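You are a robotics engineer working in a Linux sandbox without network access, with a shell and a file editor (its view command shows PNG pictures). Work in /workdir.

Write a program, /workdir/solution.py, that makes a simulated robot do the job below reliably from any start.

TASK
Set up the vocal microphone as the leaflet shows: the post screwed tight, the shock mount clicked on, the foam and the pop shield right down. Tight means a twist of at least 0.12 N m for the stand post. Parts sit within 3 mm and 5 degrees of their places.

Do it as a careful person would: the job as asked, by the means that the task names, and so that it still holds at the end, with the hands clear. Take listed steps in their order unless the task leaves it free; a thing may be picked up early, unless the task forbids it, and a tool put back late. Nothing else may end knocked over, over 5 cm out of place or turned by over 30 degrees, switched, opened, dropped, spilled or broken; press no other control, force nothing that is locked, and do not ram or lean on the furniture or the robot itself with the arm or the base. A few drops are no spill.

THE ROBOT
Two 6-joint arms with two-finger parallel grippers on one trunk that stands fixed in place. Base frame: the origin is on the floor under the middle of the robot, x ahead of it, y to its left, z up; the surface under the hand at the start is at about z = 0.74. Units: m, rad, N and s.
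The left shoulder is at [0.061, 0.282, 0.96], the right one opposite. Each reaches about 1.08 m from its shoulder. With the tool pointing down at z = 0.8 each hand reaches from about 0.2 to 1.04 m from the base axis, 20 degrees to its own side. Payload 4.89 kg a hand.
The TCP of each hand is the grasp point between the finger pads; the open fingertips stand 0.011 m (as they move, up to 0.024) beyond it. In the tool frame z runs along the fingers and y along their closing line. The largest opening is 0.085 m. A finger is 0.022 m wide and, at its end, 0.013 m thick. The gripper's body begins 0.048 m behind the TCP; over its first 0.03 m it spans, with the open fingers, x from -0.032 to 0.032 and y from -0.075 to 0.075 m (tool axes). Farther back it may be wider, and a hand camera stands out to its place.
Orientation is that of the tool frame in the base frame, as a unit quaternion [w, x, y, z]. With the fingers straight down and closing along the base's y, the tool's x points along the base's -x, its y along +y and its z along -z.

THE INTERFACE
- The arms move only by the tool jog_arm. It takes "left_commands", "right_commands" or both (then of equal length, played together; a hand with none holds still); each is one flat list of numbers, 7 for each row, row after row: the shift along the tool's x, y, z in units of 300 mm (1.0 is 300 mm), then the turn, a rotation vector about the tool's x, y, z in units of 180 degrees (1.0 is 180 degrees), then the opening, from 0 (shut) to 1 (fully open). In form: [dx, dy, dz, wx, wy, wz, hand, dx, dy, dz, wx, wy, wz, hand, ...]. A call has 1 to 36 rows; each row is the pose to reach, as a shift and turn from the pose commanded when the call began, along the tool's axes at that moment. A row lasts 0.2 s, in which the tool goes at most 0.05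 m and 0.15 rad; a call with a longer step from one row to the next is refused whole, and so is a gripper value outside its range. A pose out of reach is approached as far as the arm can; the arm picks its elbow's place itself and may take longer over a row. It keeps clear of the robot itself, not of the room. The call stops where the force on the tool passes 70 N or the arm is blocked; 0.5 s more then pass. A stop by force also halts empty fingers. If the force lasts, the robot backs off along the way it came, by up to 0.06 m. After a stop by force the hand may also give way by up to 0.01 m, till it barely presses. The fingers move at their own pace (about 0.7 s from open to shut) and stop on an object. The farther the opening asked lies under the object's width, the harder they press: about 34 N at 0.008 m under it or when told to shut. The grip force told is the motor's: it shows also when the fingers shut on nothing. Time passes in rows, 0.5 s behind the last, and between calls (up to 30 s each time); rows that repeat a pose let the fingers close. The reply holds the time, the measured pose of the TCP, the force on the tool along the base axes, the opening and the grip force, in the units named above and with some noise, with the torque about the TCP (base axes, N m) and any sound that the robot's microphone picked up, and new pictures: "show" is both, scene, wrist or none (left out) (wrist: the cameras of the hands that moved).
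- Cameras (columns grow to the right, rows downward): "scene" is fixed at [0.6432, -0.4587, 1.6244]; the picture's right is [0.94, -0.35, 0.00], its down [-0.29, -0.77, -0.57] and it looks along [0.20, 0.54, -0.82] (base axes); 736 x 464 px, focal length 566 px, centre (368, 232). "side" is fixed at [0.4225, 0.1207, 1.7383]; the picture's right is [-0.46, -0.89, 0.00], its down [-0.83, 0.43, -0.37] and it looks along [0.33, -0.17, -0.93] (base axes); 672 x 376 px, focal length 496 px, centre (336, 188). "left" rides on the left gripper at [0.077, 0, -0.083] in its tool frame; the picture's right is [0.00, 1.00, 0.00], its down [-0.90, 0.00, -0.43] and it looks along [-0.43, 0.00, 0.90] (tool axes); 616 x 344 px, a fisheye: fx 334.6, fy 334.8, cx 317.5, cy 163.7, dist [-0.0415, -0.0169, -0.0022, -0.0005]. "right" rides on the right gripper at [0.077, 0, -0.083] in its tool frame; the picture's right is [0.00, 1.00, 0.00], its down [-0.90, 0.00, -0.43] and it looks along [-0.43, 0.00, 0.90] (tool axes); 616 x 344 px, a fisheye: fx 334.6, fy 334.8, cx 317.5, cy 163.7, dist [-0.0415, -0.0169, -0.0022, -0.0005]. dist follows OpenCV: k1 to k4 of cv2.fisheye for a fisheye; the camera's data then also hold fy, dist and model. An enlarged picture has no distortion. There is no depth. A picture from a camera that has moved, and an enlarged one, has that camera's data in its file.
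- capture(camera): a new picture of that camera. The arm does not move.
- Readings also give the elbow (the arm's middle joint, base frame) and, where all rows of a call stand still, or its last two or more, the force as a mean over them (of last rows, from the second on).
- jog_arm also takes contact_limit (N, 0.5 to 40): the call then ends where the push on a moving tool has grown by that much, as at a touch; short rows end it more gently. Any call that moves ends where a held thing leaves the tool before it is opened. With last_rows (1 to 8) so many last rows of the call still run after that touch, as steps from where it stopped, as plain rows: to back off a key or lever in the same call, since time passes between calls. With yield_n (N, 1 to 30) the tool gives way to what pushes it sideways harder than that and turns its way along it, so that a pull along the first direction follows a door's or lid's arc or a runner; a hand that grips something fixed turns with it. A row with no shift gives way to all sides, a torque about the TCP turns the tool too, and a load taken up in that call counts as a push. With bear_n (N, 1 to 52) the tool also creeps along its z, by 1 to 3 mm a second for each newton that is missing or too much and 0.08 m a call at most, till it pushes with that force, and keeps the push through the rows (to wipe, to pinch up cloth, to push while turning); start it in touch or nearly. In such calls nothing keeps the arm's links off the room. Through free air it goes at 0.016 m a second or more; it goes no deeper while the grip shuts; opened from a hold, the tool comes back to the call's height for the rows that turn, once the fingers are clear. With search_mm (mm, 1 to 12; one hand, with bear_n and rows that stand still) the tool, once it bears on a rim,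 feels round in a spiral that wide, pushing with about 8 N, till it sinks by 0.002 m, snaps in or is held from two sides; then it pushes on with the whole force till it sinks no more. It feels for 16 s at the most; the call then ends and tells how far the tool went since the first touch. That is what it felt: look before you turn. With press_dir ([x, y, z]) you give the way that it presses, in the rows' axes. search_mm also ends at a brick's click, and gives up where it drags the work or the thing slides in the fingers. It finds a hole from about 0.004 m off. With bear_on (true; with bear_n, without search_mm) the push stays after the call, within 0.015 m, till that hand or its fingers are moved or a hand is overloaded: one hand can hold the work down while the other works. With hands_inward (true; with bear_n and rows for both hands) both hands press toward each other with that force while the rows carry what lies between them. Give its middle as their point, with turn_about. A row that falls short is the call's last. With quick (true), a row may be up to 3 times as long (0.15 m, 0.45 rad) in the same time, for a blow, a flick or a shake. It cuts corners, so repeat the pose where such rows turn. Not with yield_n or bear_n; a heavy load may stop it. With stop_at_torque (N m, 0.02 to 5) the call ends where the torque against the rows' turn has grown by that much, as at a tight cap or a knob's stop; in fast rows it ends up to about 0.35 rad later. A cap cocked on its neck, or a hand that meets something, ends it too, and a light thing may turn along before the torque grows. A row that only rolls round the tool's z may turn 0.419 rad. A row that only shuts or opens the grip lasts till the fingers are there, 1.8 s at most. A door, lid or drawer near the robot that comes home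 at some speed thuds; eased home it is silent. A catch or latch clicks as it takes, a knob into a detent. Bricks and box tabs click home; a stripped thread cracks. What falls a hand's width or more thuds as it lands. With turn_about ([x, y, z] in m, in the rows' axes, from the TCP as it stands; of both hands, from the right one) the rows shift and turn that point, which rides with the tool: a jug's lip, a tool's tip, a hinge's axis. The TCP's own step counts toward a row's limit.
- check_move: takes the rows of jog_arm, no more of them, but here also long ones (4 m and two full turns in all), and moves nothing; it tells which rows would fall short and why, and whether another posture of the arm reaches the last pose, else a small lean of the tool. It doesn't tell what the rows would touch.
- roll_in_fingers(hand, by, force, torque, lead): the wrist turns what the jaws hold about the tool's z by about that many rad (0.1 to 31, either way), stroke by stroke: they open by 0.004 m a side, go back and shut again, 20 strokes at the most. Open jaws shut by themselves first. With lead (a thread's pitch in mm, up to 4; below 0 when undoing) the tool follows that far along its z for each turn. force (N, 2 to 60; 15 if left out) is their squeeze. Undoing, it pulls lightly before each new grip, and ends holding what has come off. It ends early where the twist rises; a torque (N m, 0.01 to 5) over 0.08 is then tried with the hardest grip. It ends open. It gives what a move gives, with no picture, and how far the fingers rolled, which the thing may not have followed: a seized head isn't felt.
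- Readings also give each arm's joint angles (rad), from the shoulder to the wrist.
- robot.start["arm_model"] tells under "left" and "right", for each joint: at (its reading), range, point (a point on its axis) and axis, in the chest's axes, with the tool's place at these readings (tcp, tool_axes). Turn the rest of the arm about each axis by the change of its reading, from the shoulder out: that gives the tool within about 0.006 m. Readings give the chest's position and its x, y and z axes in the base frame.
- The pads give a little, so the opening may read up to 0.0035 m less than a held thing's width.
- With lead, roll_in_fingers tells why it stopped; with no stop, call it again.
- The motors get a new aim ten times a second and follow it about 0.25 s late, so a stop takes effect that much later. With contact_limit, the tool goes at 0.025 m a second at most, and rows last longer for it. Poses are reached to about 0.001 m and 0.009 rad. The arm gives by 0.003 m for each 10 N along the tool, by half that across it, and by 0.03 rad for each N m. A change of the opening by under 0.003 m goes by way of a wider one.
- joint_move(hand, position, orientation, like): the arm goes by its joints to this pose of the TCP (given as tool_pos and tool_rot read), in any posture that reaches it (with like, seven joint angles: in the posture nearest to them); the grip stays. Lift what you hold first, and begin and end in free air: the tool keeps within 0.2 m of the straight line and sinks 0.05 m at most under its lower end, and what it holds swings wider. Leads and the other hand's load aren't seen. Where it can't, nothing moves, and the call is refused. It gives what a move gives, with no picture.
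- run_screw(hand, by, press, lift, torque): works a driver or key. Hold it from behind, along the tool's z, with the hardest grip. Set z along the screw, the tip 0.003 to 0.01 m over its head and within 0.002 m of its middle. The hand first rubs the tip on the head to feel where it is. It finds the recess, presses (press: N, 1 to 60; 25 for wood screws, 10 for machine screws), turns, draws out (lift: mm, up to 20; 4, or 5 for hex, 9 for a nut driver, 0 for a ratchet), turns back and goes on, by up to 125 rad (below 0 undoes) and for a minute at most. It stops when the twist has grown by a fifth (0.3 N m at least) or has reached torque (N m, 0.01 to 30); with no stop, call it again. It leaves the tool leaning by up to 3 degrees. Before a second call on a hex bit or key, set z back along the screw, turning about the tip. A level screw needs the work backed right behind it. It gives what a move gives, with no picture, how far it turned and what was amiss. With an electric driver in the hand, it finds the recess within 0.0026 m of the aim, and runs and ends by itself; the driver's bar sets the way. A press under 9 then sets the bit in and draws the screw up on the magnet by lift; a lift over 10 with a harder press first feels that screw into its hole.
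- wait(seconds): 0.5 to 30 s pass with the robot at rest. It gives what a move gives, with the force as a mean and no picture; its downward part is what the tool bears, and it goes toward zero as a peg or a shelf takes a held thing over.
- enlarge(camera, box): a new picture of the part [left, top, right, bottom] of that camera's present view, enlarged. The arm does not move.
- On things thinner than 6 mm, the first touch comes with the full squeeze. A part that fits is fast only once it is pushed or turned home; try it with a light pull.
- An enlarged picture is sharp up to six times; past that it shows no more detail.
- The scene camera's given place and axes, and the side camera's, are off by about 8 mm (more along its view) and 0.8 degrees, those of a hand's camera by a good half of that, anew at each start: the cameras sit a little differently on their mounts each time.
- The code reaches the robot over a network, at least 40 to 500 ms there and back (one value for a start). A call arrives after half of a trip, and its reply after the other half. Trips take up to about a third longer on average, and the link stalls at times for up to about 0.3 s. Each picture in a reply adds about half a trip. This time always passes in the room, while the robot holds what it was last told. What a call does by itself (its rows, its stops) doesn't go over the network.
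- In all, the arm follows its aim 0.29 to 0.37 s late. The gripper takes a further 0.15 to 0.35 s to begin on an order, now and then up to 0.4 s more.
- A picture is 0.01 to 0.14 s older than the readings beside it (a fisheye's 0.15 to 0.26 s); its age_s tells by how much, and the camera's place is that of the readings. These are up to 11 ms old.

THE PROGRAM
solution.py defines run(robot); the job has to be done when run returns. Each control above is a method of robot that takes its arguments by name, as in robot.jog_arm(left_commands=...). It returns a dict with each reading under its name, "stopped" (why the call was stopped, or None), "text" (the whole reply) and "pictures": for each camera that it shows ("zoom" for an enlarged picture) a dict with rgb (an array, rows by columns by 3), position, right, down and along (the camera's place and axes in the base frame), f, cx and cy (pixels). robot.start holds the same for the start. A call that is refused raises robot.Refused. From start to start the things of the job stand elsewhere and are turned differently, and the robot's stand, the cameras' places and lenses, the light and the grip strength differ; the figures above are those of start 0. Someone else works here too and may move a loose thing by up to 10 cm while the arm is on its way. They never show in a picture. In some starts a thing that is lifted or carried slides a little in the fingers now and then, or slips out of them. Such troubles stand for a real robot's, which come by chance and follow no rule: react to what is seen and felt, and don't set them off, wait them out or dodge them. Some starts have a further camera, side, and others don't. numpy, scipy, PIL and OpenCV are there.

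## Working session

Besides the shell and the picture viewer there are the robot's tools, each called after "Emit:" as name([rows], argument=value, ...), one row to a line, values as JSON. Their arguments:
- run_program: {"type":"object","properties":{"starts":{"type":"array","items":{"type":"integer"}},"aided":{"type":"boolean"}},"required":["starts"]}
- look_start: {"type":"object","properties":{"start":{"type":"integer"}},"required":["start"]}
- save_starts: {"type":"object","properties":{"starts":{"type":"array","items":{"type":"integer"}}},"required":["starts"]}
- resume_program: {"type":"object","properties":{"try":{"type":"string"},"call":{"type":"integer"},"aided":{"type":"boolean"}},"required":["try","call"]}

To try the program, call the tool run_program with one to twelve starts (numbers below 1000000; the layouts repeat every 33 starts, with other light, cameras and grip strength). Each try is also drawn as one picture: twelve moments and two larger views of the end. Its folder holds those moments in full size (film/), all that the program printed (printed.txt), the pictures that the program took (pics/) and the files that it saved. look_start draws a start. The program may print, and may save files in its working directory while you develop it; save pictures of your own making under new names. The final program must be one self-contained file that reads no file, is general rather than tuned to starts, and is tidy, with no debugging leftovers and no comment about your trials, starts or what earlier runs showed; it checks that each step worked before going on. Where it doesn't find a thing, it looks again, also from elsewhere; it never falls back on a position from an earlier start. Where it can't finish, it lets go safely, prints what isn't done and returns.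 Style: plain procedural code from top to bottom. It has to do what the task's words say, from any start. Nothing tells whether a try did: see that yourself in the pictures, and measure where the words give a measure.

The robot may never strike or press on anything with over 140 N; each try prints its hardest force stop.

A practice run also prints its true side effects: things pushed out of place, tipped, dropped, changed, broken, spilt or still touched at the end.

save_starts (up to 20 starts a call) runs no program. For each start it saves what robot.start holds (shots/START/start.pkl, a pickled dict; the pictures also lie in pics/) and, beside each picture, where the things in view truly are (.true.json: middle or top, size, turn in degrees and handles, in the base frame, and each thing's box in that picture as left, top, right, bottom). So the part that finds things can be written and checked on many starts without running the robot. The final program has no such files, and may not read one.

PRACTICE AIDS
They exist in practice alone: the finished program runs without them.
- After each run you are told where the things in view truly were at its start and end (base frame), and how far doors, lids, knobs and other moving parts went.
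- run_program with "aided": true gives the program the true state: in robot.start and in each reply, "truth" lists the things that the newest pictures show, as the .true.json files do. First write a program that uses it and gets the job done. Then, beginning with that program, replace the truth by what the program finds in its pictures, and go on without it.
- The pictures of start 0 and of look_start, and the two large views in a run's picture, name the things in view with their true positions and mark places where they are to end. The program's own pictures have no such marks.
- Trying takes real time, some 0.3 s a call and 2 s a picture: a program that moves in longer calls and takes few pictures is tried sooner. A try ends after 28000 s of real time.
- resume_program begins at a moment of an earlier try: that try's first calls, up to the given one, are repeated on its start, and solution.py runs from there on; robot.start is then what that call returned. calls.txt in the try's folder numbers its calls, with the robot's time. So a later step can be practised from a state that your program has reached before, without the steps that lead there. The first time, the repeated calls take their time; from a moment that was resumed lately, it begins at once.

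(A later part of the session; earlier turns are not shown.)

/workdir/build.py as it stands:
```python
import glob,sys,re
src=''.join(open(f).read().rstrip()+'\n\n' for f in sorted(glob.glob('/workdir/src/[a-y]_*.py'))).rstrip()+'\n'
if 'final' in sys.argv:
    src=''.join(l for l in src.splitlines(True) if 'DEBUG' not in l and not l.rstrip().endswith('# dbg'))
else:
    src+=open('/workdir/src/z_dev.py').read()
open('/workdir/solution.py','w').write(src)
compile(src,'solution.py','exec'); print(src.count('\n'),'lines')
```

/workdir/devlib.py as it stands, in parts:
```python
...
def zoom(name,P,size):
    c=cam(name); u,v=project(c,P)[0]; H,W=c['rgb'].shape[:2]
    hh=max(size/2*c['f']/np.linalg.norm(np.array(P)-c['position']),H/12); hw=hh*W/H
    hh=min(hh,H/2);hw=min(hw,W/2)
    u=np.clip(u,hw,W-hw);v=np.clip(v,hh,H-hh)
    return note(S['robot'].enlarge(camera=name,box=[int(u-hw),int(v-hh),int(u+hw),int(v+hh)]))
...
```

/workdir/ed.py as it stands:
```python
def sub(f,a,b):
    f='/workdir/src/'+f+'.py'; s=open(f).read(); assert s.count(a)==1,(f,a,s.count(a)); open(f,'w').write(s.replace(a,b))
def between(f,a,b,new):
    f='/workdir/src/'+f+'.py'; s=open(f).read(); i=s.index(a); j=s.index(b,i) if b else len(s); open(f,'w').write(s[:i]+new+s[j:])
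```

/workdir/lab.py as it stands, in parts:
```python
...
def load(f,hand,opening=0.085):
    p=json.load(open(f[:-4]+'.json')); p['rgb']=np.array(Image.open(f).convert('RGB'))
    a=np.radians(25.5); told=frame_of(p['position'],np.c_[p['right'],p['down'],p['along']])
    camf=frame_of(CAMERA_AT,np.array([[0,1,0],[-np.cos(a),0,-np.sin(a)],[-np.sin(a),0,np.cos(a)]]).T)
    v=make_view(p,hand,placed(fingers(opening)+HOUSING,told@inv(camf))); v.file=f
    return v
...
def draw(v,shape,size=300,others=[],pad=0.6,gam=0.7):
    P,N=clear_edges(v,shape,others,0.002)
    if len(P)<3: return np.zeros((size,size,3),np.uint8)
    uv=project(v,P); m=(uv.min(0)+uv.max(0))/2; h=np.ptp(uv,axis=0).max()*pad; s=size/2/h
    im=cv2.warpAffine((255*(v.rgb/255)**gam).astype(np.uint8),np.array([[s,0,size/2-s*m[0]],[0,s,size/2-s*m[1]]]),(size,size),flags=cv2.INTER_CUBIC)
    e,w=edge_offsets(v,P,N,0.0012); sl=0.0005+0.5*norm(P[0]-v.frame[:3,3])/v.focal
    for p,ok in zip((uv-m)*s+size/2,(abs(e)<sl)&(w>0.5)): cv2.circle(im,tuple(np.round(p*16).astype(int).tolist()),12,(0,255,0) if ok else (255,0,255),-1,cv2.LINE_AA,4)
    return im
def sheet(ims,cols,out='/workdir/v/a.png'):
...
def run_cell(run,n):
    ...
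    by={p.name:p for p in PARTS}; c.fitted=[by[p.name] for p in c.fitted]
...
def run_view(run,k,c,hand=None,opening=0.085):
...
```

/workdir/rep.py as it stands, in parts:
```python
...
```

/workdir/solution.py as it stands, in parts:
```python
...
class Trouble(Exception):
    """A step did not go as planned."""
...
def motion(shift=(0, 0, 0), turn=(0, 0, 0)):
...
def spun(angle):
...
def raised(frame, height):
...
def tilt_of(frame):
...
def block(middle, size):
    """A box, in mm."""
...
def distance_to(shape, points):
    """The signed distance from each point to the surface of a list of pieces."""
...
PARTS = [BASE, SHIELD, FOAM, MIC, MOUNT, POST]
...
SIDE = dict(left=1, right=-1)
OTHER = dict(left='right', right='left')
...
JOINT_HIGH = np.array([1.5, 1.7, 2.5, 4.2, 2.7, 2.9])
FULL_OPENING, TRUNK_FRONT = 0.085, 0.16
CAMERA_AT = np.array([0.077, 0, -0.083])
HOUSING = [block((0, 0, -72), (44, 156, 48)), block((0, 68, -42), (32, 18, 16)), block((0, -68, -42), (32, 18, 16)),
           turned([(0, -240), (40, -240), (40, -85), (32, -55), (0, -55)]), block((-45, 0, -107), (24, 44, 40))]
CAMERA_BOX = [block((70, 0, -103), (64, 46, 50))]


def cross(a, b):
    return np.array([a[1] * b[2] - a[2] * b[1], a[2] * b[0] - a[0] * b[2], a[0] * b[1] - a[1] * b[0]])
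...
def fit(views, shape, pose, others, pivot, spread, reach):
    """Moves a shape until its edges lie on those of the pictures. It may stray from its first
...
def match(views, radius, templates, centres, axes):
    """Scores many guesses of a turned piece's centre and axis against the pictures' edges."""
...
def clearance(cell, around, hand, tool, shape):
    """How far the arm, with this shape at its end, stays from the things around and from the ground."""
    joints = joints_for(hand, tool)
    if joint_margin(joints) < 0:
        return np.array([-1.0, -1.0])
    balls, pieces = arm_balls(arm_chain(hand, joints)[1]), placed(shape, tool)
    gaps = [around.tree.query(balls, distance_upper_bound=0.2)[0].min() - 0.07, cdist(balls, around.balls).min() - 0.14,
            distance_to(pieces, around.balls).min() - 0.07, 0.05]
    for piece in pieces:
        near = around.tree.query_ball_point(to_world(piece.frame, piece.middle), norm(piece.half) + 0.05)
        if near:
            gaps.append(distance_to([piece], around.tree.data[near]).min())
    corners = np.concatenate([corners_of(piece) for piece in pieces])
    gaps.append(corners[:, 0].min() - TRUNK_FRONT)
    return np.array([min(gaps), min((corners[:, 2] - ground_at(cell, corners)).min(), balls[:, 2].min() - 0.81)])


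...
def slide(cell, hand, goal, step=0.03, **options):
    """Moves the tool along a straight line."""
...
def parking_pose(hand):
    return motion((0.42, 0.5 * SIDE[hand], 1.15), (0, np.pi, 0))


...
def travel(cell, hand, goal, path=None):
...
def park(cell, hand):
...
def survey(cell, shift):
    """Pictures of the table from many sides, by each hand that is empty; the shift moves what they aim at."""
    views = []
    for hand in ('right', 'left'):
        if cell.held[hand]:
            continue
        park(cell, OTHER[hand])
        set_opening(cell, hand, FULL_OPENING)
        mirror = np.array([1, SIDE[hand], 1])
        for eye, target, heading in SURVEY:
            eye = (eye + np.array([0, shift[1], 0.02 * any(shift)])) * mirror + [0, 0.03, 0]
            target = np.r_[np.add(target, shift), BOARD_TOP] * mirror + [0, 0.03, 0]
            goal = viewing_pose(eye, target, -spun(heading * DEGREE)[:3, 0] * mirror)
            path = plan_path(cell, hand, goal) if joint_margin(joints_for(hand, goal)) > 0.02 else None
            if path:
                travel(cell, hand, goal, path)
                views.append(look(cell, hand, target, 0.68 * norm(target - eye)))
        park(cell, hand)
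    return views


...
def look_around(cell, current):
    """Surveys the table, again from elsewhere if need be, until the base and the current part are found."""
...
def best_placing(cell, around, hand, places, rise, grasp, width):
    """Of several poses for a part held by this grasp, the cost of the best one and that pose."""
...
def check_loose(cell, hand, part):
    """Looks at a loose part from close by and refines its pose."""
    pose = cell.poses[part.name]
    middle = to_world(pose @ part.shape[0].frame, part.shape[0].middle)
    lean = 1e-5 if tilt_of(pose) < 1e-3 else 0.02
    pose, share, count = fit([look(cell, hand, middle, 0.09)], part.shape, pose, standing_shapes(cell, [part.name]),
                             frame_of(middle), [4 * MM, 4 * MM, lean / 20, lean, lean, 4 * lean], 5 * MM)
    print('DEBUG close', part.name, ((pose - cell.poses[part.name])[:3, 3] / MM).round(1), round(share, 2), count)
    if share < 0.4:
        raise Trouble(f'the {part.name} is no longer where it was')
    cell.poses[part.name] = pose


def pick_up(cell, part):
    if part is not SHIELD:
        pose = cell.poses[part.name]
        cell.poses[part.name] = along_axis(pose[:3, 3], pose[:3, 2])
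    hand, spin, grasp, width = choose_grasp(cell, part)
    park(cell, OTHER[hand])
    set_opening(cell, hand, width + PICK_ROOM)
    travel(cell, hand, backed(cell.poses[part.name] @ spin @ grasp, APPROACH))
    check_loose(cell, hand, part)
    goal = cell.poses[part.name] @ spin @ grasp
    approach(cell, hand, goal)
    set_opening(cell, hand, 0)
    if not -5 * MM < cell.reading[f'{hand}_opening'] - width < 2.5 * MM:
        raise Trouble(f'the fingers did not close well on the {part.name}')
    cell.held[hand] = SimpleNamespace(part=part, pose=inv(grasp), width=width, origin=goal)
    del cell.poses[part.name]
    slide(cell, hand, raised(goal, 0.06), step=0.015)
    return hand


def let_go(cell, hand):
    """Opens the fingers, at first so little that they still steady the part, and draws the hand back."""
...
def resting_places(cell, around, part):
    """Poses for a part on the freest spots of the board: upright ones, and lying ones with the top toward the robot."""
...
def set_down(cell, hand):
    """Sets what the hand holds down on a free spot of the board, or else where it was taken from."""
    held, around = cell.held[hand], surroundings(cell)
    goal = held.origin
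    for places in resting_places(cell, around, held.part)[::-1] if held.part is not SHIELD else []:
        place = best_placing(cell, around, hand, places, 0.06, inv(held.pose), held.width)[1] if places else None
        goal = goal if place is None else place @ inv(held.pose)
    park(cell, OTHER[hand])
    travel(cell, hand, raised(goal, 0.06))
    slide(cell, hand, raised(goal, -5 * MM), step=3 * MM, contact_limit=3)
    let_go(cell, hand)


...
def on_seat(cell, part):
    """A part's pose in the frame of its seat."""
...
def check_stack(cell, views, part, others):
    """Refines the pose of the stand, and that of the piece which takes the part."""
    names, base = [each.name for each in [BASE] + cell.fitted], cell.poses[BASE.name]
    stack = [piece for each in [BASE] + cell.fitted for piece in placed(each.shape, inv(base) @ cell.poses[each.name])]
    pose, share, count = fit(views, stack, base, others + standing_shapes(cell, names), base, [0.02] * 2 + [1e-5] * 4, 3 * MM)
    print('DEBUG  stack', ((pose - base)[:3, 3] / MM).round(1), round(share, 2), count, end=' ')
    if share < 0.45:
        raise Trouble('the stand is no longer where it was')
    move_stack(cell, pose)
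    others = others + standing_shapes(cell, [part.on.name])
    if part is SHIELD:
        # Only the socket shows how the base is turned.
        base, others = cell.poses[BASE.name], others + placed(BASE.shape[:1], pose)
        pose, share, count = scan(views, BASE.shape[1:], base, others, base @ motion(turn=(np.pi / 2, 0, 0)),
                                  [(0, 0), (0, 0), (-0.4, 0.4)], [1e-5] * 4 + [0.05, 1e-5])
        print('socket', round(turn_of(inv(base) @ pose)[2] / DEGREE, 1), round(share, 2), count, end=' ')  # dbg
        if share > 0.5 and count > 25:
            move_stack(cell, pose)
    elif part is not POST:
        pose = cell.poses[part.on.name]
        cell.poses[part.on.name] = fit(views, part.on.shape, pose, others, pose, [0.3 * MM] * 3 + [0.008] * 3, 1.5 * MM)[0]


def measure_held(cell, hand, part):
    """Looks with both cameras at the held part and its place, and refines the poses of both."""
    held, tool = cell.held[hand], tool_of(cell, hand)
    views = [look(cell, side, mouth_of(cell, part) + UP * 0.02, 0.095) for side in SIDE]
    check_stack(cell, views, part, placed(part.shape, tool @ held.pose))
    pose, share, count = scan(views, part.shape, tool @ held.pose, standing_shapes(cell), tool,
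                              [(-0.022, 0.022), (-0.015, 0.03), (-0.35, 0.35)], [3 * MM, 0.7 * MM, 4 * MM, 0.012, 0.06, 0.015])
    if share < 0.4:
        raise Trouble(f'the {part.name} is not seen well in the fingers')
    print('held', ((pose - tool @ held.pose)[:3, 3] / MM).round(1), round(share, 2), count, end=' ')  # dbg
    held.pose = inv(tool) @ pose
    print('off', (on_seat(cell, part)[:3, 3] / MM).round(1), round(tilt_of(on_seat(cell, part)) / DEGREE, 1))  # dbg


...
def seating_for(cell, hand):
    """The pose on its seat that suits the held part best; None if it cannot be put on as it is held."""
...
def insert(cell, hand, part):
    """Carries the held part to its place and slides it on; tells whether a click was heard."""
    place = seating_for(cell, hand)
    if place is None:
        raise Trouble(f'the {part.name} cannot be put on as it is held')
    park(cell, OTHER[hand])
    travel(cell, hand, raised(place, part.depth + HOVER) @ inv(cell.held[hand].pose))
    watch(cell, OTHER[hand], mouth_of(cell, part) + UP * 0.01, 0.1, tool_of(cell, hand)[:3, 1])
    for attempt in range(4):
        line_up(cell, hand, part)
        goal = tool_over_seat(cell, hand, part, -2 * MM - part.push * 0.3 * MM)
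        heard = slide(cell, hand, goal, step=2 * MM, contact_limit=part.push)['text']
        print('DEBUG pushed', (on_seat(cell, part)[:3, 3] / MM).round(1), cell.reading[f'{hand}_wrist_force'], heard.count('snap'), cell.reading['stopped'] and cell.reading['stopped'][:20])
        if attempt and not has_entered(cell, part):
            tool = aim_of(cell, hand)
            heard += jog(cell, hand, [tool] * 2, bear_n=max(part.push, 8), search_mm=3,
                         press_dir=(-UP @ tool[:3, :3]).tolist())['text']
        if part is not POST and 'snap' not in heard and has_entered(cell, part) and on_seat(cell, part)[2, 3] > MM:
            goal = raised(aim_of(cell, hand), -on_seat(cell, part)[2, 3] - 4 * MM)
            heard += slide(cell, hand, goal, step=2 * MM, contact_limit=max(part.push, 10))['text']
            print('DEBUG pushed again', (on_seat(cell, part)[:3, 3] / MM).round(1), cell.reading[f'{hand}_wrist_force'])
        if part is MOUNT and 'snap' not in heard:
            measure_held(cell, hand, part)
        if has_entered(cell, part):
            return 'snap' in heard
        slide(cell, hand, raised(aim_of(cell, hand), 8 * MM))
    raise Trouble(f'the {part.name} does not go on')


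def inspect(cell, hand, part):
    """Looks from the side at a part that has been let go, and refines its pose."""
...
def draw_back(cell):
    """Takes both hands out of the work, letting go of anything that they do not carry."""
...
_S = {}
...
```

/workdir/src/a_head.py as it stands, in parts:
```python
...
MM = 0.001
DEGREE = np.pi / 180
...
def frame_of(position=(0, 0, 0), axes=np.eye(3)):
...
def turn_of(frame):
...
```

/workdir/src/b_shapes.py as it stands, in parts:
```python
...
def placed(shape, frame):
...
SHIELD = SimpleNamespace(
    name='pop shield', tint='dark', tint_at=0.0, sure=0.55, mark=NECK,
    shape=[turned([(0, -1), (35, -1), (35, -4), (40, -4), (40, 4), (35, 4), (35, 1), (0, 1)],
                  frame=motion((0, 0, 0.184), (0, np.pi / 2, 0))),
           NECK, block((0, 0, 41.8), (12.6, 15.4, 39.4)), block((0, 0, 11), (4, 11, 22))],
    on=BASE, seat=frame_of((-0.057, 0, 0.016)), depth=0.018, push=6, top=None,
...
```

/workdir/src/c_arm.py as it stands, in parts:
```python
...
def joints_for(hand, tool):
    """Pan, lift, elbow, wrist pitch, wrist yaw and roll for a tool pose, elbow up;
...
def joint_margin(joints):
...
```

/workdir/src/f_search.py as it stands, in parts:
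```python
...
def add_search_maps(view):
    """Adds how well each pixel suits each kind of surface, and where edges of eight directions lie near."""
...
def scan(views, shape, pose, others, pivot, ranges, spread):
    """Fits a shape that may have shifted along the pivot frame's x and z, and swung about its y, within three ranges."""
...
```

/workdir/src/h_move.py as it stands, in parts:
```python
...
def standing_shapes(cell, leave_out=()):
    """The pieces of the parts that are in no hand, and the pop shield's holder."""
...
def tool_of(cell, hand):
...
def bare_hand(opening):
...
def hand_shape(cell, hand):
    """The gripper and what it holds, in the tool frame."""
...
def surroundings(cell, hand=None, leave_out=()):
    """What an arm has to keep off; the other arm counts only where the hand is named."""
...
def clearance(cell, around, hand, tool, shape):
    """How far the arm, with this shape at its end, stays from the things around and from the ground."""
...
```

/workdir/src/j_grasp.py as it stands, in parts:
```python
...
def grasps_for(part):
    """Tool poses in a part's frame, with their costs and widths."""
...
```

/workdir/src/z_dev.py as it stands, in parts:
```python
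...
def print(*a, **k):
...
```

```bash
cd /workdir && python rep.py 028 2>&1 | cut -c1-220; grep -v "reach\|stroke\|twists" runs/028_start103/log.txt | sed -n '18,45p' | cut -c1-150
```

```text
== 028_start103
 grasps post:r0/4.3 moun:r0/0.37 moun:r0/0.37 micr:r120/19.58 micr:r90/4.77 foam:r0/1.22 shie:l0/3.5
 pushed 5.8 -0.2 0.2 0.1 0.7 | twist 0.183 | turn 22.1
 inspect post:5.1/0.1/0.88 post:0.1/0.1/0.82 moun:-0.2/0.4/0.85 micr:-0./0.3/0.83 foam:-0.1/0.5/0.95 shie:-0.3/0.2/0.5
  [ 665  301] Trouble: the left arm has no free way
   [1146  628] held [ 5.   1.1 -1.2] 0.76 225 off [-3.7 -5.4 61.2] 1.8
   [1387  769] held [ 1.3 -0.1 -3.7] 0.83 190 off [-0.4  0.3 50.2] 0.4
== 028_start106
 grasps post:l0/2.63 moun:l0/1.94 micr:l15/0.8 foam:r15/0.98 shie:l0/3.55 shie:l0/5.88
 pushed 6.6 -1.4 -0.2 -0.3 0.5 1. +1. | twist 0.177 | turn 22.7
 inspect post:5.7/0.4/0.8 post:0.7/0.3/0.82 moun:0./0.4/0.78 micr:-0.4/0.2/0.89 foam:-0.1/0.7/0.95 shie:0.5/2.8/0.77 shie:0.5/0.6/0.82
   [ 973  538] held [  3.    2.  -16.7] 0.72 135 off [-4. -5. 37.] 2.7
== 028_start71
 grasps post:l0/3.98 moun:r0/1.85 micr:r30/0.91 foam:r45/2.34 shie:l0/3.73 shie:l0/6.04
 pushed 5.7 0.1 0.4 0.1 1.1 +0.5 -0.1 | twist 0.05 0.187 | turn 21.9 22.2
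 inspect post:4.7/0.2/0.82 post:-0.2/0.2/0.82 moun:0.2/0.0/0.83 micr:-0.2/0.2/0.89 foam:0.3/0.1/0.94 shie:-0.2/2.7/0.82 shie:-0.4/0.3/0.82
== 028_start79
 grasps post:r0/2.79 moun:r0/0.5 moun:r0/0.47 micr:r45/2.77 foam:r30/1.55 shie:l0/3.83 shie:r60/8.8 shie:r60/8.73 shie:l0/6.66
 pushed 11.6 11.5 -0.1 0.4 0.3 0.2 0.2 3. +-0.4 0.9 | twist 0.175 | turn 21.9
 inspect post:5.2/0.1/0.87 post:-0./0.1/0.84 moun:-0.1/0.2/0.83 micr:-0./0.5/0.81 foam:0.1/0.7/0.94 shie:-0.2/1.6/0.82 shie:0.2/2.9/0.83 shie:0.3/2.0/0.85 shie:0.1/1.2/0.82
  [ 706  319] Trouble: the shock mount is no longer where it was
   [ 962  490] held [ 0.5 -1.4 -5.7] 0.81 214 off [ 2.5 -1.6 59.2] 1.7
   [1200  628] held [ 0.1 -0.9 -5.9] 0.82 202 off [ 0.9 -1.6 17.4] 0.5
   [1522  809] held [ 1.4 -0.1 -5.7] 0.84 179 off [ 1.2 -2.5 48.3] 0.5
== 028_start82
 grasps post:l0/2.32 moun:r30/1.42 micr:r45/2.71 foam:r30/0.92 shie:l0/3.68
 pushed 5.9 0. 0.2 -0.3 0.6 | twist 0.208 | turn 22.5
 inspect post:5./0.2/0.82 post:-0.1/0.1/0.87 moun:0.3/0.2/0.83 micr:-0.1/0.3/0.83 foam:0.1/0.5/0.94 shie:-0.3/0.3/0.9
== 028_start91
 grasps post:r0/4.06 moun:r45/5.1 micr:r0/0.33 foam:r15/0.78 shie:l0/3.83
 pushed 6.1 0.9 0.3 -0. 17.7 17.7 17.2 1.9 +1.7 | twist 0.177 | turn 22.0
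 inspect post:5.5/0.2/0.84 post:-0.5/0.1/0.81 moun:0.7/0.2/0.86 micr:-0.2/0.3/0.87 foam:-0./0.4/0.94 shie:-0.2/0.2/0.82
   [ 990  532] held [ 4.2 -2.2 -1.1] 0.42 190 off [-0.4  3.2 49.9] 1.1
   [1009  541] held [-0.3  0.3  0.3] 0.54 227 off [-1.1 -1.8 23. ] 0.5
   [1031  550] held [1.  0.5 0.1] 0.48 233 off [-1.2  0.5 25.4] 0.5
   [1081  577] held [ 1.5  1.2 -0.1] 0.57 237 off [-1.4  2.5 21.3] 0.4
   [1098  583] held [ 0.8  0.5 -0.2] 0.58 238 off [-1.6  0.7 22. ] 0.8
   [1160  616] held [-3.8 -2.2  0.6] 0.79 232 off [ 5.3 -3.3 23. ] 1.5
[ 779  393] found base (array([0.6251, 0.138 , 0.752 ]), 0) 0.77 2288
[ 780  393] found pop shield (array([0.8177, 0.1893, 0.7518]), 2) 0.82 2278
[ 781  393] found foam (array([ 0.5924, -0.0903,  0.752 ]), 0) 0.95 767
[ 781  393] found microphone (array([ 0.9194, -0.0646,  0.7587]), 90) 0.78 1658
[ 784  393] found shock mount (array([ 0.7551, -0.0737,  0.752 ]), 0) 0.76 1364
[ 789  393] grasp shock mount right cost 0.37 pitch 0
[ 806  409] close shock mount [ 0.2 -0.3 -0. ] 0.87 124
[ 833  429]  stack [-0.2 -0.  -0. ] 0.85 484 held [-0.3  0.2 -1.7] 0.73 181 off [ 0.7  0.6 50. ] 0.1
[ 846  434]  stack [ 0.1 -0.1 -0. ] 0.9 439 held [ 0.1  0.  -0.1] 0.85 186 off [-0.1  0.6 20.8] 0.2
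[ 860  442] pushed [ 0.  -0.4 -0.2] [-1.0, -0.9, 14.3] 1 None
[ 876  453]  stack [ 0.1 -0.   0. ] 0.85 349 inspect shock mount [ 0.1 -0.3 -0.2] 0.4 0.85
[ 876  453] The shock mount is on.
[ 880  453] grasp microphone right cost 19.58 pitch 120
[ 895  469] close microphone [ 0.5 -0.2 -0. ] 0.8 167
[1037  563] found base (array([0.6252, 0.1381, 0.752 ]), 0) 0.71 2288
[1038  563] found pop shield (array([0.8182, 0.1894, 0.7518]), 2) 0.83 2278
[1039  563] found foam (array([ 0.5925, -0.0902,  0.752 ]), 0) 0.96 753
[1043  563] found microphone (array([ 0.8062, -0.0189,  0.7701]), 90) 0.85 1846
[1062  563] grasp microphone right cost 4.77 pitch 90
[1093  596] close microphone [-0.1  0.6 -0.5] 0.84 171
[1146  628]  stack [-0.3 -0.3 -0. ] 0.81 236 held [ 5.   1.1 -1.2] 0.76 225 off [-3.7 -5.4 61.2] 1.8
[1160  633]  stack [-0.  0. -0.] 0.8 224 held [-0.1 -0.6 -0.3] 0.79 245 off [-0.2  1.  33.7] 0.4
[1179  644] pushed [0.4 0.2 0.2] [0.8, 0.8, 1.1] 0 stopped in row 20 (r
[1194  654]  stack [ 0.2 -0.3  0. ] 0.77 322 inspect microphone [ 0.4 -0.1 -0. ] 0.3 0.83
[1195  654] The microphone is on.
[1212  654] grasp foam right cost 1.22 pitch 0
[1234  685] close foam [ 0.4  0.1 -0. ] 0.99 97
[1279  705]  stack [ 0.2  0.3 -0. ] 0.82 522 held [0.  0.3 1.5] 0.95 164 off [ 1.2  0.4 91.6] 1.0
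```

View /workdir/runs/028_start103/film.png

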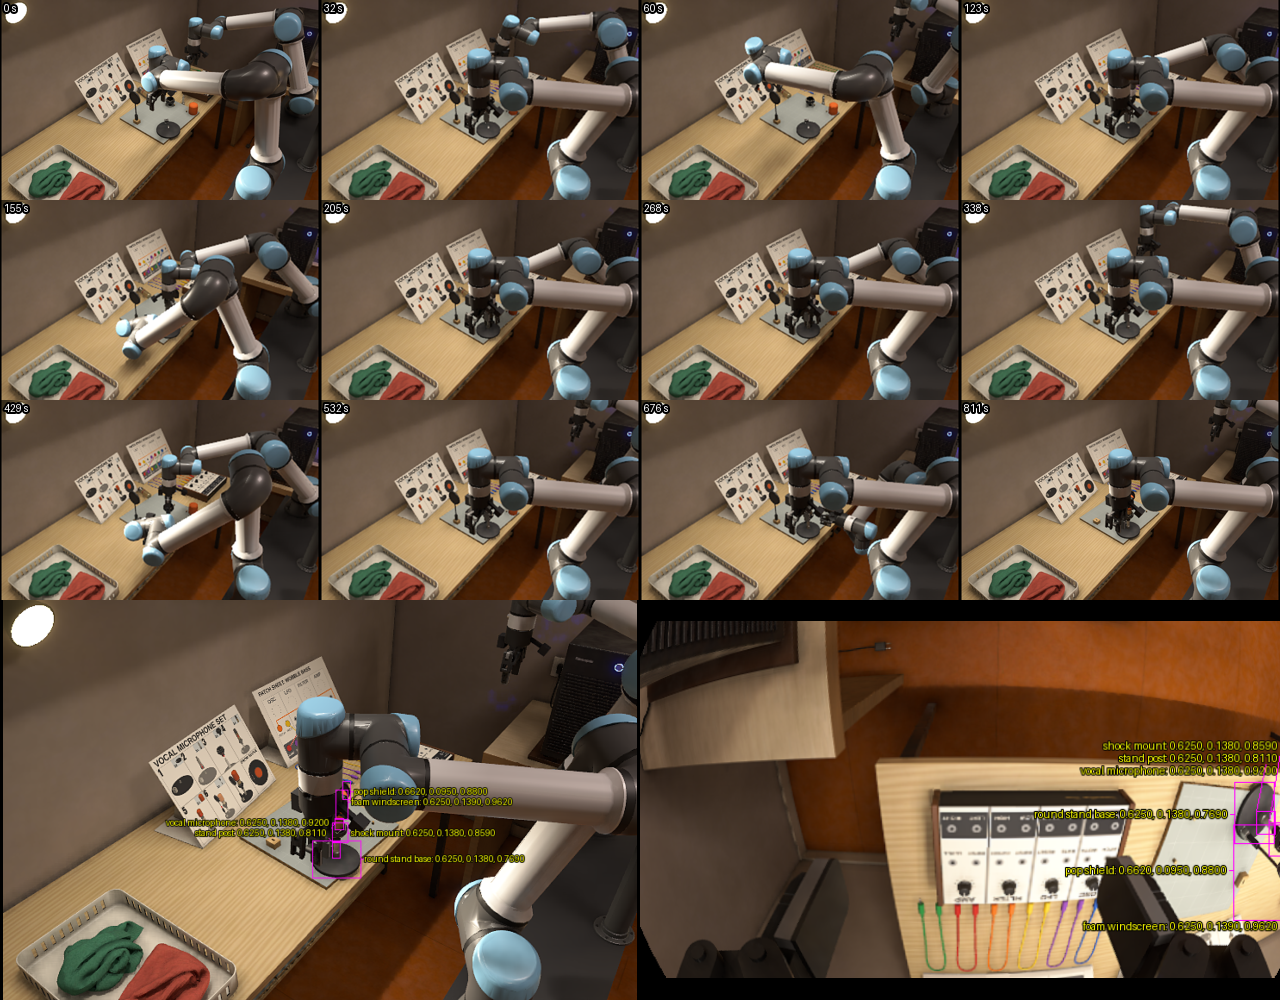

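```bash
cd /workdir && grep -v "reach\|stroke\|twists" runs/028_start103/log.txt | sed -n '13,17p' | cut -c1-150; tail -22 runs/028_start91/log.txt | grep -v reach | cut -c1-170; cat > t2.py <<'EOF'
from lab import *
c=run_cell('028_start103',2); hand='left'
t=tool_of(c,hand); print(t, joints_for(hand,t), joint_margin(joints_for(hand,t)))
print(clearance(c,surroundings(c,hand),hand,t,hand_shape(c,hand)), tool_of(c,'right')[:3,3])
ks=sorted(int(f[-12:-9]) for f in glob.glob('runs/028_start91/pics/*zoom.png')); print(ks[-16:])
EOF
python t2.py
```

```text
[ 424  175] screw right -2.6 3.0 5.1
[ 659  301]  stack [0.7 1.  0. ] 0.86 387 inspect post [-0.3  0.3  0.1] 0.1 0.82
[ 659  301] The post is on.
[ 662  301] grasp shock mount right cost 0.37 pitch 0
[ 665  301] Trouble: the left arm has no free way
[1009  541]  stack [ 0.1 -0.1 -0. ] 0.83 596 socket 0.1 0.9 95 held [-0.3  0.3  0.3] 0.54 227 off [-1.1 -1.8 23. ] 0.5
[1022  549] pushed [-0.3 -0.2 17.7] [0.0, 0.1, 1.7] 0 stopped in row 6 (le
[1031  550]  stack [-0.1  0.1 -0. ] 0.85 596 socket -0.0 0.92 97 held [1.  0.5 0.1] 0.48 233 off [-1.2  0.5 25.4] 0.5
[1043  558] pushed [ 0.4 -0.2 17.7] [0.4, 0.4, 0.5] 0 stopped in row 6 (le
[1081  577]  stack [ 0.5  0.  -0. ] 0.82 599 socket 0.2 0.83 99 held [ 1.5  1.2 -0.1] 0.57 237 off [-1.4  2.5 21.3] 0.4
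[1098  583]  stack [-0.5 -0.1 -0. ] 0.84 597 socket -0.2 0.88 98 held [ 0.8  0.5 -0.2] 0.58 238 off [-1.6  0.7 22. ] 0.8
[1109  591] pushed [-0.7 -0.2 17.2] [0.0, -0.9, 0.2] 0 stopped in row 6 (le
[1146  610]  stack [ 0.  0. -0.] 0.83 590 socket 0.1 0.86 88 held [-3.  -1.3  0.6] 0.61 260 off [-1.6 -4.5 21.5] 0.7
[1160  616]  stack [ 0.2  0.  -0. ] 0.83 605 socket -0.1 0.89 105 held [-3.8 -2.2  0.6] 0.79 232 off [ 5.3 -3.3 23. ] 1.5
[1176  623]  stack [-0.1 -0.1 -0. ] 0.83 599 socket 0.2 0.9 98 held [-0.8 -0.5 -0.1] 0.76 230 off [ 0.3  0.1 23.8] 0.1
[1192  633] pushed [0.7 0.1 1.9] [0.2, 0.2, 0.2] 0 stopped in row 15 (l
[1195  634] pushed again [1.1 0.4 1.7] [0.2, 0.9, 1.7]
[1214  643]  stack [ 0.2  0.1 -0. ] 0.84 747 socket 0.1 0.87 100 inspect pop shield [-0.3 -0.2 -0.2] 0.2 0.82
[1215  643] The pop shield is on.
[[-0.436 -0.501  0.748  0.527]
 [-0.25   0.866  0.434  0.081]
 [-0.864  0.002 -0.503  0.876]
 [ 0.     0.     0.     1.   ]] [-0.743  0.628  2.057  3.158  0.6   -1.013] 0.15049908816673047
[0.04  0.087] [0.624 0.136 0.875]
[247, 248, 252, 253, 259, 260, 262, 263, 269, 270, 272, 273, 276, 277, 286, 287]
```

```bash
cd /workdir && cat > t2.py <<'EOF'
from lab import *
R='028_start91'; c=run_cell(R,5); part=SHIELD
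del c.poses[part.name]
nominal=inv(min(grasps_for(SHIELD),key=lambda g:g[0])[1])
ims=[]
for a in (244,247,252,276):
    V=[run_view(R,a,c,'left',0.007),run_view(R,a+1,c,'right')]
    tool=frame_of(c.offset['left'])@V[0].told@inv(c.lens['left'].frame)
    V[1].blockers=V[1].blockers+placed(bare_hand(0.007),tool)
    for v in V: add_search_maps(v)
    others=standing_shapes(c); p0=tool@nominal
    for spread in ([3 * MM, 0.7 * MM, 4 * MM, 0.012, 0.06, 0.015],[3 * MM, 1 * MM, 4 * MM, 0.03, 0.06, 0.03]):
        p,sh,n=scan(V,part.shape,p0,others,tool,[(-0.022, 0.022), (-0.015, 0.03), (-0.35, 0.35)],spread)
        d=inv(tool)@p@inv(p0)@tool
        print(a,(d[:3,3]/MM).round(1),(turn_of(d)/DEGREE).round(1),round(sh,2),n,'tip',((p-p0)[:3,3]@tool[:3,:3]/MM).round(1))
        if a in(244,276): ims+=[draw(v,placed(part.shape,p),330,others) for v in V]
sheet(ims,4)
EOF
python t2.py; grep -n "close pop" -A3 runs/028_start91/log.txt | cut -c1-170
```

```text
63:[ 959  512] close pop shield [ 0.1  3.7 -0.1] 0.91 89
64-   reach [1.  0.9 0.1] [ 0. -3. -2.]
65-   reach2 [-0.   0.6  0.5]
66-[ 990  532]  stack [-0.3  0.2 -0. ] 0.85 604 socket -0.4 0.9 106 held [ 4.2 -2.2 -1.1] 0.42 190 off [-0.4  3.2 49.9] 1.1Traceback (most recent call last):
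  File "/workdir/t2.py", line 7, in <module>
    V=[run_view(R,a,c,'left',0.007),run_view(R,a+1,c,'right')]
                                    ~~~~~~~~^^^^^^^^^^^^^^^^^
  File "/workdir/lab.py", line 48, in run_view
    f=f'/workdir/runs/{run}/pics/{k:03d}_zoom.png'; p=json.load(open(f[:-4]+'.json'))
                                                                ~~~~^^^^^^^^^^^^^^^^
FileNotFoundError: [Errno 2] No such file or directory: '/workdir/runs/028_start91/pics/245_zoom.json'
```

View /workdir/v/a.png

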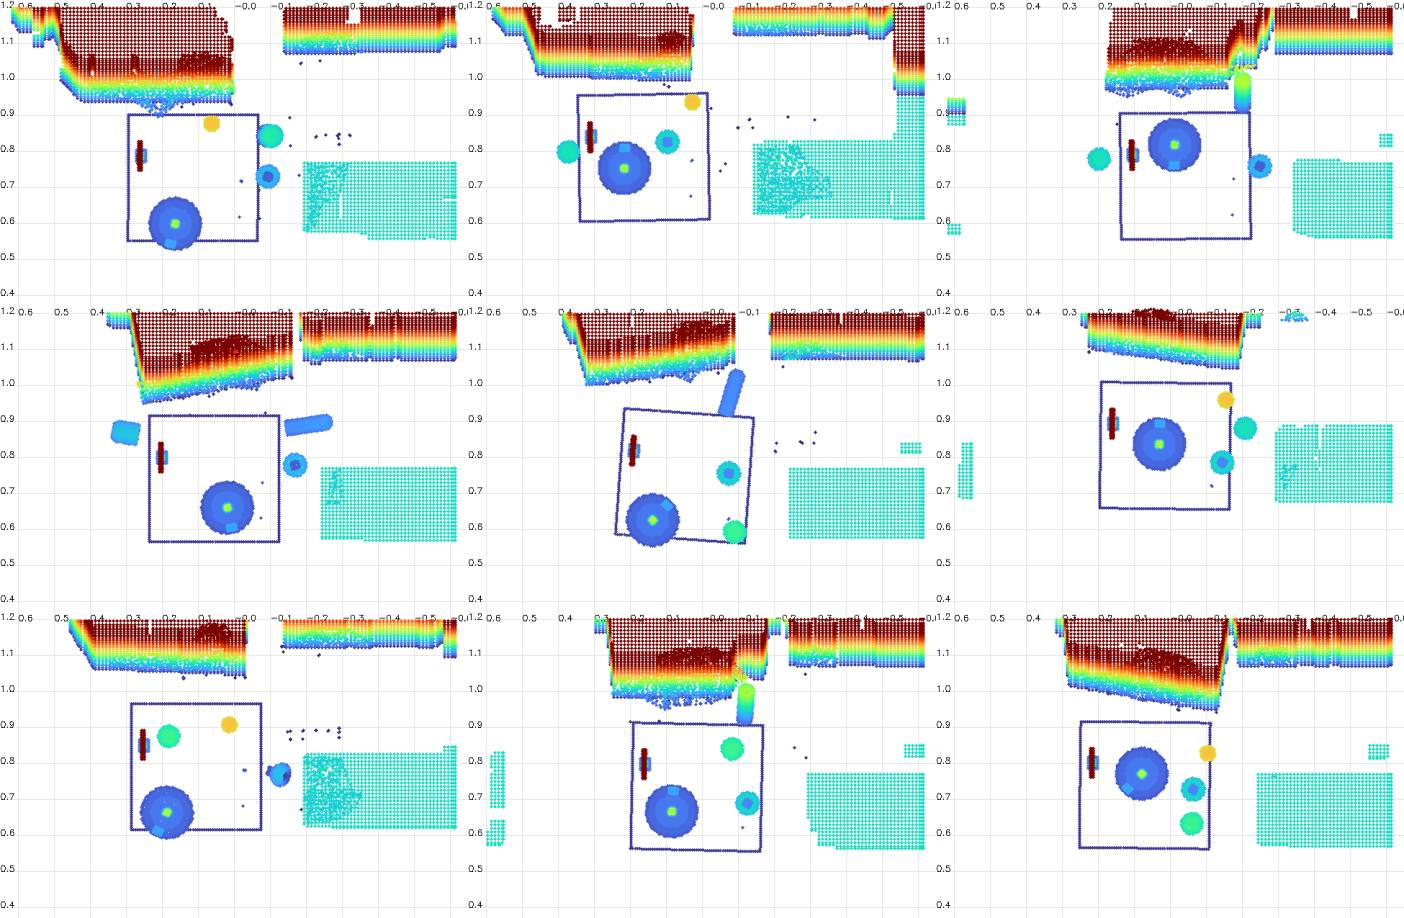

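```bash
cd /workdir && ls runs/028_start91/pics | grep "^2[34].*png" | tr '\n' ' '; sed -i 's/244/243/g' t2.py && python t2.py
```

```text
230_zoom.png 234_zoom.png 243_zoom.png 244_zoom.png 247_zoom.png 248_zoom.png 243 [ 0.  -1.1  0.4] [ 0.6 -0.5 -0.8] 0.82 195 tip [-1.7 -3.3  0.4]
243 [-0.2 -1.1  0.4] [ 0.6 -0.4 -1.2] 0.82 202 tip [-1.7 -3.4  0.4]
247 [-0.3 -0.2  0.9] [-0.2 -0.8 -0.2] 0.51 224 tip [-3.2  0.6  0.9]
247 [ 0.3 -1.   0.9] [-0.5 -1.  -1.7] 0.6 246 tip [-3.4  1.   0.9]
252 [ 0.4 -0.   1.1] [-0.3 -1.1 -0.1] 0.47 215 tip [-3.8  1.2  1. ]
252 [ 0.6 -1.1  1. ] [-0.7 -1.2 -1.7] 0.54 237 tip [-4.   1.6  1. ]
276 [-0.1 -1.1  0.2] [ 0.5 -0.1 -0.7] 0.76 219 tip [-0.4 -3.2  0.2]
276 [-0.3 -1.2  0.2] [ 0.5 -0.  -1. ] 0.76 226 tip [-0.3 -3.2  0.2]
```

View /workdir/v/a.png

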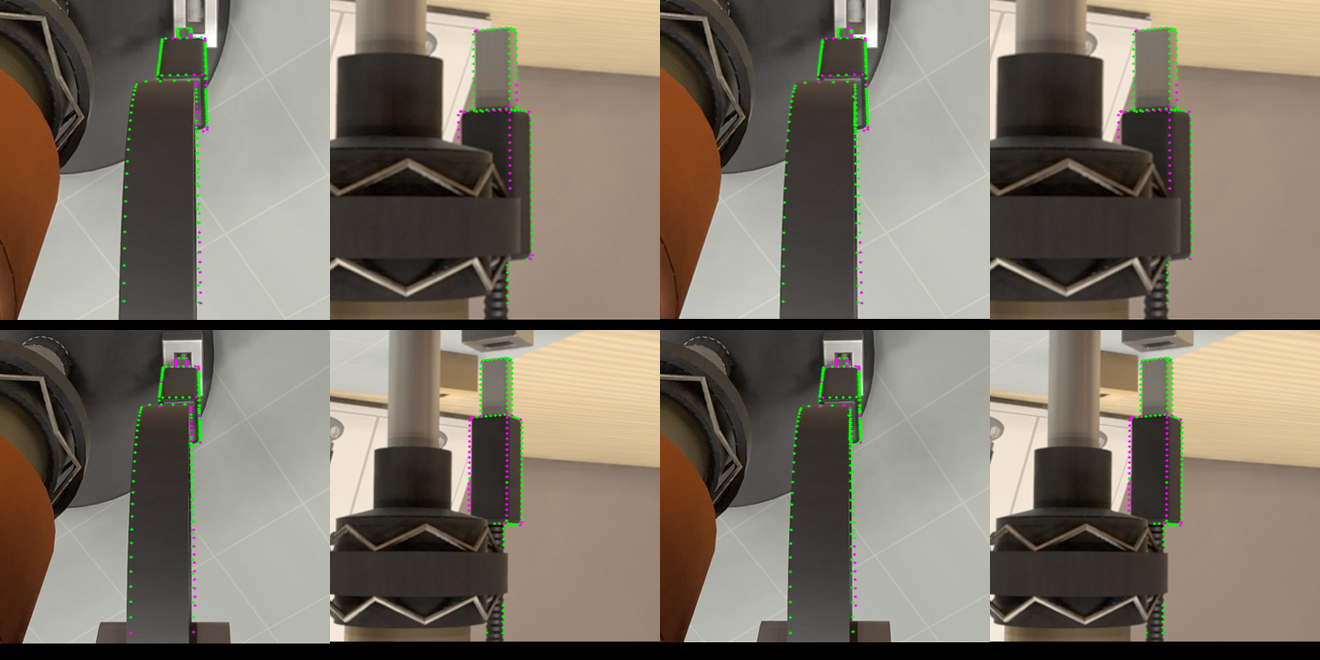

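```bash
cd /workdir && cat > t4.py <<'EOF'
from ed import *
between('k_mate','    pose, share, count = scan(views, part.shape, tool @ held.pose','    if share < 0.4:\n        raise Trouble(f\'the {part.name} is not seen well','''    others, spread = standing_shapes(cell), [3 * MM, 0.7 * MM, 4 * MM, 0.012, 0.06, 0.015]
    ranges = [(-0.022, 0.022), (-0.015, 0.03), (-0.35, 0.35)]
    fits = [scan(views, part.shape, tool @ held.pose, others, tool, ranges, spread)]
    # Held by its narrow ring, the shield can also hang a little toward either finger.
    for lean in (-0.015, 0.015) if part is SHIELD else ():
        start = tool @ motion(turn=(lean, 0, 0)) @ inv(tool) @ fits[0][0]
        fits.append(fit(views, part.shape, start, others, tool, spread, 3 * MM))
    pose, share, count = max(fits, key=lambda entry: entry[1])
''')
sub('j_grasp','''    cell.held[hand] = SimpleNamespace(part=part, pose=inv(grasp), width=width, origin=goal)
''','''    cell.held[hand] = SimpleNamespace(part=part, pose=inv(grasp), width=width, origin=goal @ inv(grasp))
''')
between('j_grasp','    goal = held.origin\n','    park(cell, OTHER[hand])\n    travel(cell, hand, raised(goal, 0.06))','''    place = held.origin
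    for places in resting_places(cell, around, held.part)[::-1] if held.part is not SHIELD else []:
        best = best_placing(cell, around, hand, places, 0.06, inv(held.pose), held.width)[1] if places else None
        place = place if best is None else best
    goal = place @ inv(held.pose)
''')
sub('k_mate','''        heard = slide(cell, hand, goal, step=2 * MM, contact_limit=part.push)['text']
''','''        if part is SHIELD:
            # It stays upright in its loose socket if the blade slides down the wall toward which it tends to lean.
            side = -np.sign(held.origin[2, 0]) * (goal @ held.pose)[:3, 0]
            goal = frame_of(side * 0.012 * norm(held.pose[:3, 3])) @ goal
        heard = slide(cell, hand, goal, step=2 * MM, contact_limit=part.push)['text']
''')
sub('k_mate','''    place = seating_for(cell, hand)
''','''    held, place = cell.held[hand], seating_for(cell, hand)
''')
sub('k_mate','@ inv(cell.held[hand].pose))\n    watch','@ inv(held.pose))\n    watch')
sub('h_move','    gaps.append(corners[:, 0].min() - TRUNK_FRONT)\n','    gaps.append(distance_to(KEEP_OUT, corners).min())\n')
sub('c_arm','FULL_OPENING, TRUNK_FRONT = 0.085, 0.16\n','FULL_OPENING = 0.085\n')
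sub('c_arm','CAMERA_BOX = [block((70, 0, -103), (64, 46, 50))]\n','''CAMERA_BOX = [block((70, 0, -103), (64, 46, 50))]
# No hand goes where the robot's trunk is, or where the amplifier may stand on its right.
KEEP_OUT = [block((0, 0, 1000), (320, 2000, 2000)), block((300, -900, 600), (640, 560, 1200))]
''')
sub('h_move','(0.42, 0.5 * SIDE[hand], 1.15)','(0.42, 0.48 * SIDE[hand], 1.15)')
EOF
python t4.py && cat > mk_test.py <<'EOF'
# usage: mk_test.py RUN CELL BODYFILE  -> solution.py that resumes from that cell
import sys,os,pickle,re
run,n,body=sys.argv[1:4]
os.system('python /workdir/build.py')
t=pickle.load(open(f'/workdir/runs/{run}/cell{n}.pkl','rb'))['reading']['time_s']
calls=[(int(l.split()[0]),float(l.split()[1])) for l in open(f'/workdir/runs/{run}/calls.txt') if re.match(r'\d',l)]
k=max(i for i,s in calls if s<=t+0.05)
L=[l for l in open(f'/workdir/runs/{run}/calls.txt') if re.match(r'\d',l)]
while k<len(L) and 'enlarge' in L[k]: k+=1
print('time',t,'resume at call',k)
open('/workdir/solution.py','a').write(f'''
def _run(robot):
    cell = SimpleNamespace(**_pk.load(open('/workdir/runs/{run}/cell{n}.pkl', 'rb')))
    by = {{p.name: p for p in PARTS}}; cell.fitted = [by[p.name] for p in cell.fitted]; cell.robot = robot
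    for h in cell.held.values():
        if h: h.part = by[h.part.name]
    _S['cell'] = cell
    test(cell)
'''+open(body).read())
EOF
cat > test_shield.py <<'EOF'
def test(cell):
    for k in range(8):
        try:
            hand = pick_up(cell, SHIELD)
            if k >= 4: cell.held[hand].origin = cell.held[hand].origin @ spun(np.pi)
            held = cell.held[hand]
            insert(cell, hand, SHIELD)
            p = on_seat(cell, SHIELD); side = -np.sign(held.origin[2, 0]) * p[0, 0]
            let_go(cell, hand); inspect(cell, hand, SHIELD)
            q = on_seat(cell, SHIELD)
            _b.print(k, 'pitch', round(180 - tilt_of(held.pose) / DEGREE), 'part x', round(p[0, 0]), 'side', round(side), 'before', (p[:3, 2][:2] / DEGREE).round(1), 'after', (q[:3, 2][:2] / DEGREE).round(1), (q[:3, 3] / MM).round(1))
        except Trouble as e:
            _b.print(e); draw_back(cell); look_around(cell, SHIELD)
EOF
python mk_test.py 028_start71 4 test_shield.py
```

```text
1587 lines
time 493.3 resume at call 190
```

Emit:
resume_program(try="028_start71", call=190)

```text
start 71: the program ran to its end; ended at 1027 s after 208 calls; force stops 0; side effects: none; picture: runs/029_start71/film.png
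truly, at the start (base frame, m): round stand base middle [0.694, 0.067, 0.769], turned 178.0 degrees; vocal microphone middle [0.896, 0.029, 0.814], turned 115.0 degrees; foam windscreen middle [0.899, 0.134, 0.786], turned -111.0 degrees; pop shield middle [0.845, 0.232, 0.864], turned -90.0 degrees; stand post middle [0.594, 0.017, 0.778], turned 158.0 degrees; shock mount middle [0.762, -0.117, 0.766], turned -101.0 degrees; synthesiser tuning knob middle [0.775, -0.237, 0.803], turned to -0.0 degrees (shut -135.0, open 135.0); synthesiser speed knob middle [0.775, -0.309, 0.803], turned to -0.0 degrees (shut -135.0, open 135.0); synthesiser brightness knob middle [0.775, -0.381, 0.803], turned to -0.0 degrees (shut -135.0, open 135.0); desk synthesiser middle [0.723, -0.345, 0.769], turned -90.0 degrees; synthesiser loudness knob middle [0.775, -0.453, 0.803], turned to -0.0 degrees (shut -135.0, open 135.0); purple patch plug middle [0.876, -0.257, 0.746], turned -90.0 degrees; yellow patch plug middle [0.876, -0.293, 0.746], turned -90.0 degrees; purple patch plug middle [0.876, -0.223, 0.746], turned -90.0 degrees; yellow patch plug middle [0.876, -0.327, 0.746], turned -90.0 degrees; blue patch plug middle [0.876, -0.187, 0.746], turned -90.0 degrees
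truly, at the end (base frame, m): round stand base middle [0.696, 0.068, 0.769], turned 178.0 degrees; vocal microphone middle [0.695, 0.068, 0.92], turned 113.0 degrees; foam windscreen middle [0.694, 0.068, 0.962], turned -149.0 degrees; pop shield middle [0.75, 0.066, 0.88], turned 178.0 degrees; stand post middle [0.696, 0.068, 0.811], turned 171.0 degrees; shock mount middle [0.696, 0.068, 0.859], turned -164.0 degrees
truly, parts that move: synthesiser tuning knob turns from -135 (shut) to 135 (open) degrees: -0 at the start, -0 to -0 on the way, -0 at the end; synthesiser speed knob turns from -135 (shut) to 135 (open) degrees: -0 at the start, -0 to -0 on the way, -0 at the end; synthesiser brightness knob turns from -135 (shut) to 135 (open) degrees: -0 at the start, -0 to -0 on the way, -0 at the end; synthesiser loudness knob turns from -135 (shut) to 135 (open) degrees: -0 at the start, -0 to -0 on the way, -0 at the end
0 pitch 0 part x 1 side -1 before [ 0.2 -0.3] after [-0.9 -0.2] [-0.3  0.  -0.4]
1 pitch 0 part x 1 side -1 before [-0.1  0.1] after [-0.9 -0.1] [-0.2  0.  -0.4]
2 pitch 0 part x 1 side -1 before [-0.3  0. ] after [-0.8 -0.2] [-0.3  0.4 -0.4]
3 pitch 0 part x 1 side -1 before [0.3 0.1] after [-0.7 -0.2] [-0.4 -0.  -0.2]
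4 pitch 0 part x 1 side 1 before [-0.2 -0.1] after [ 0.  -0.1] [-0.   0.3 -0.3]
5 pitch 0 part x 1 side -1 before [ 0.3 -0.3] after [-0.8 -0.2] [-0.3 -0.3 -0.4]
6 pitch 1 part x 1 side 1 before [0.1 0.1] after [ 1.2 -0.1] [-0.   0.3 -0.5]
no hand can get at the pop shield
real 1288 s
```

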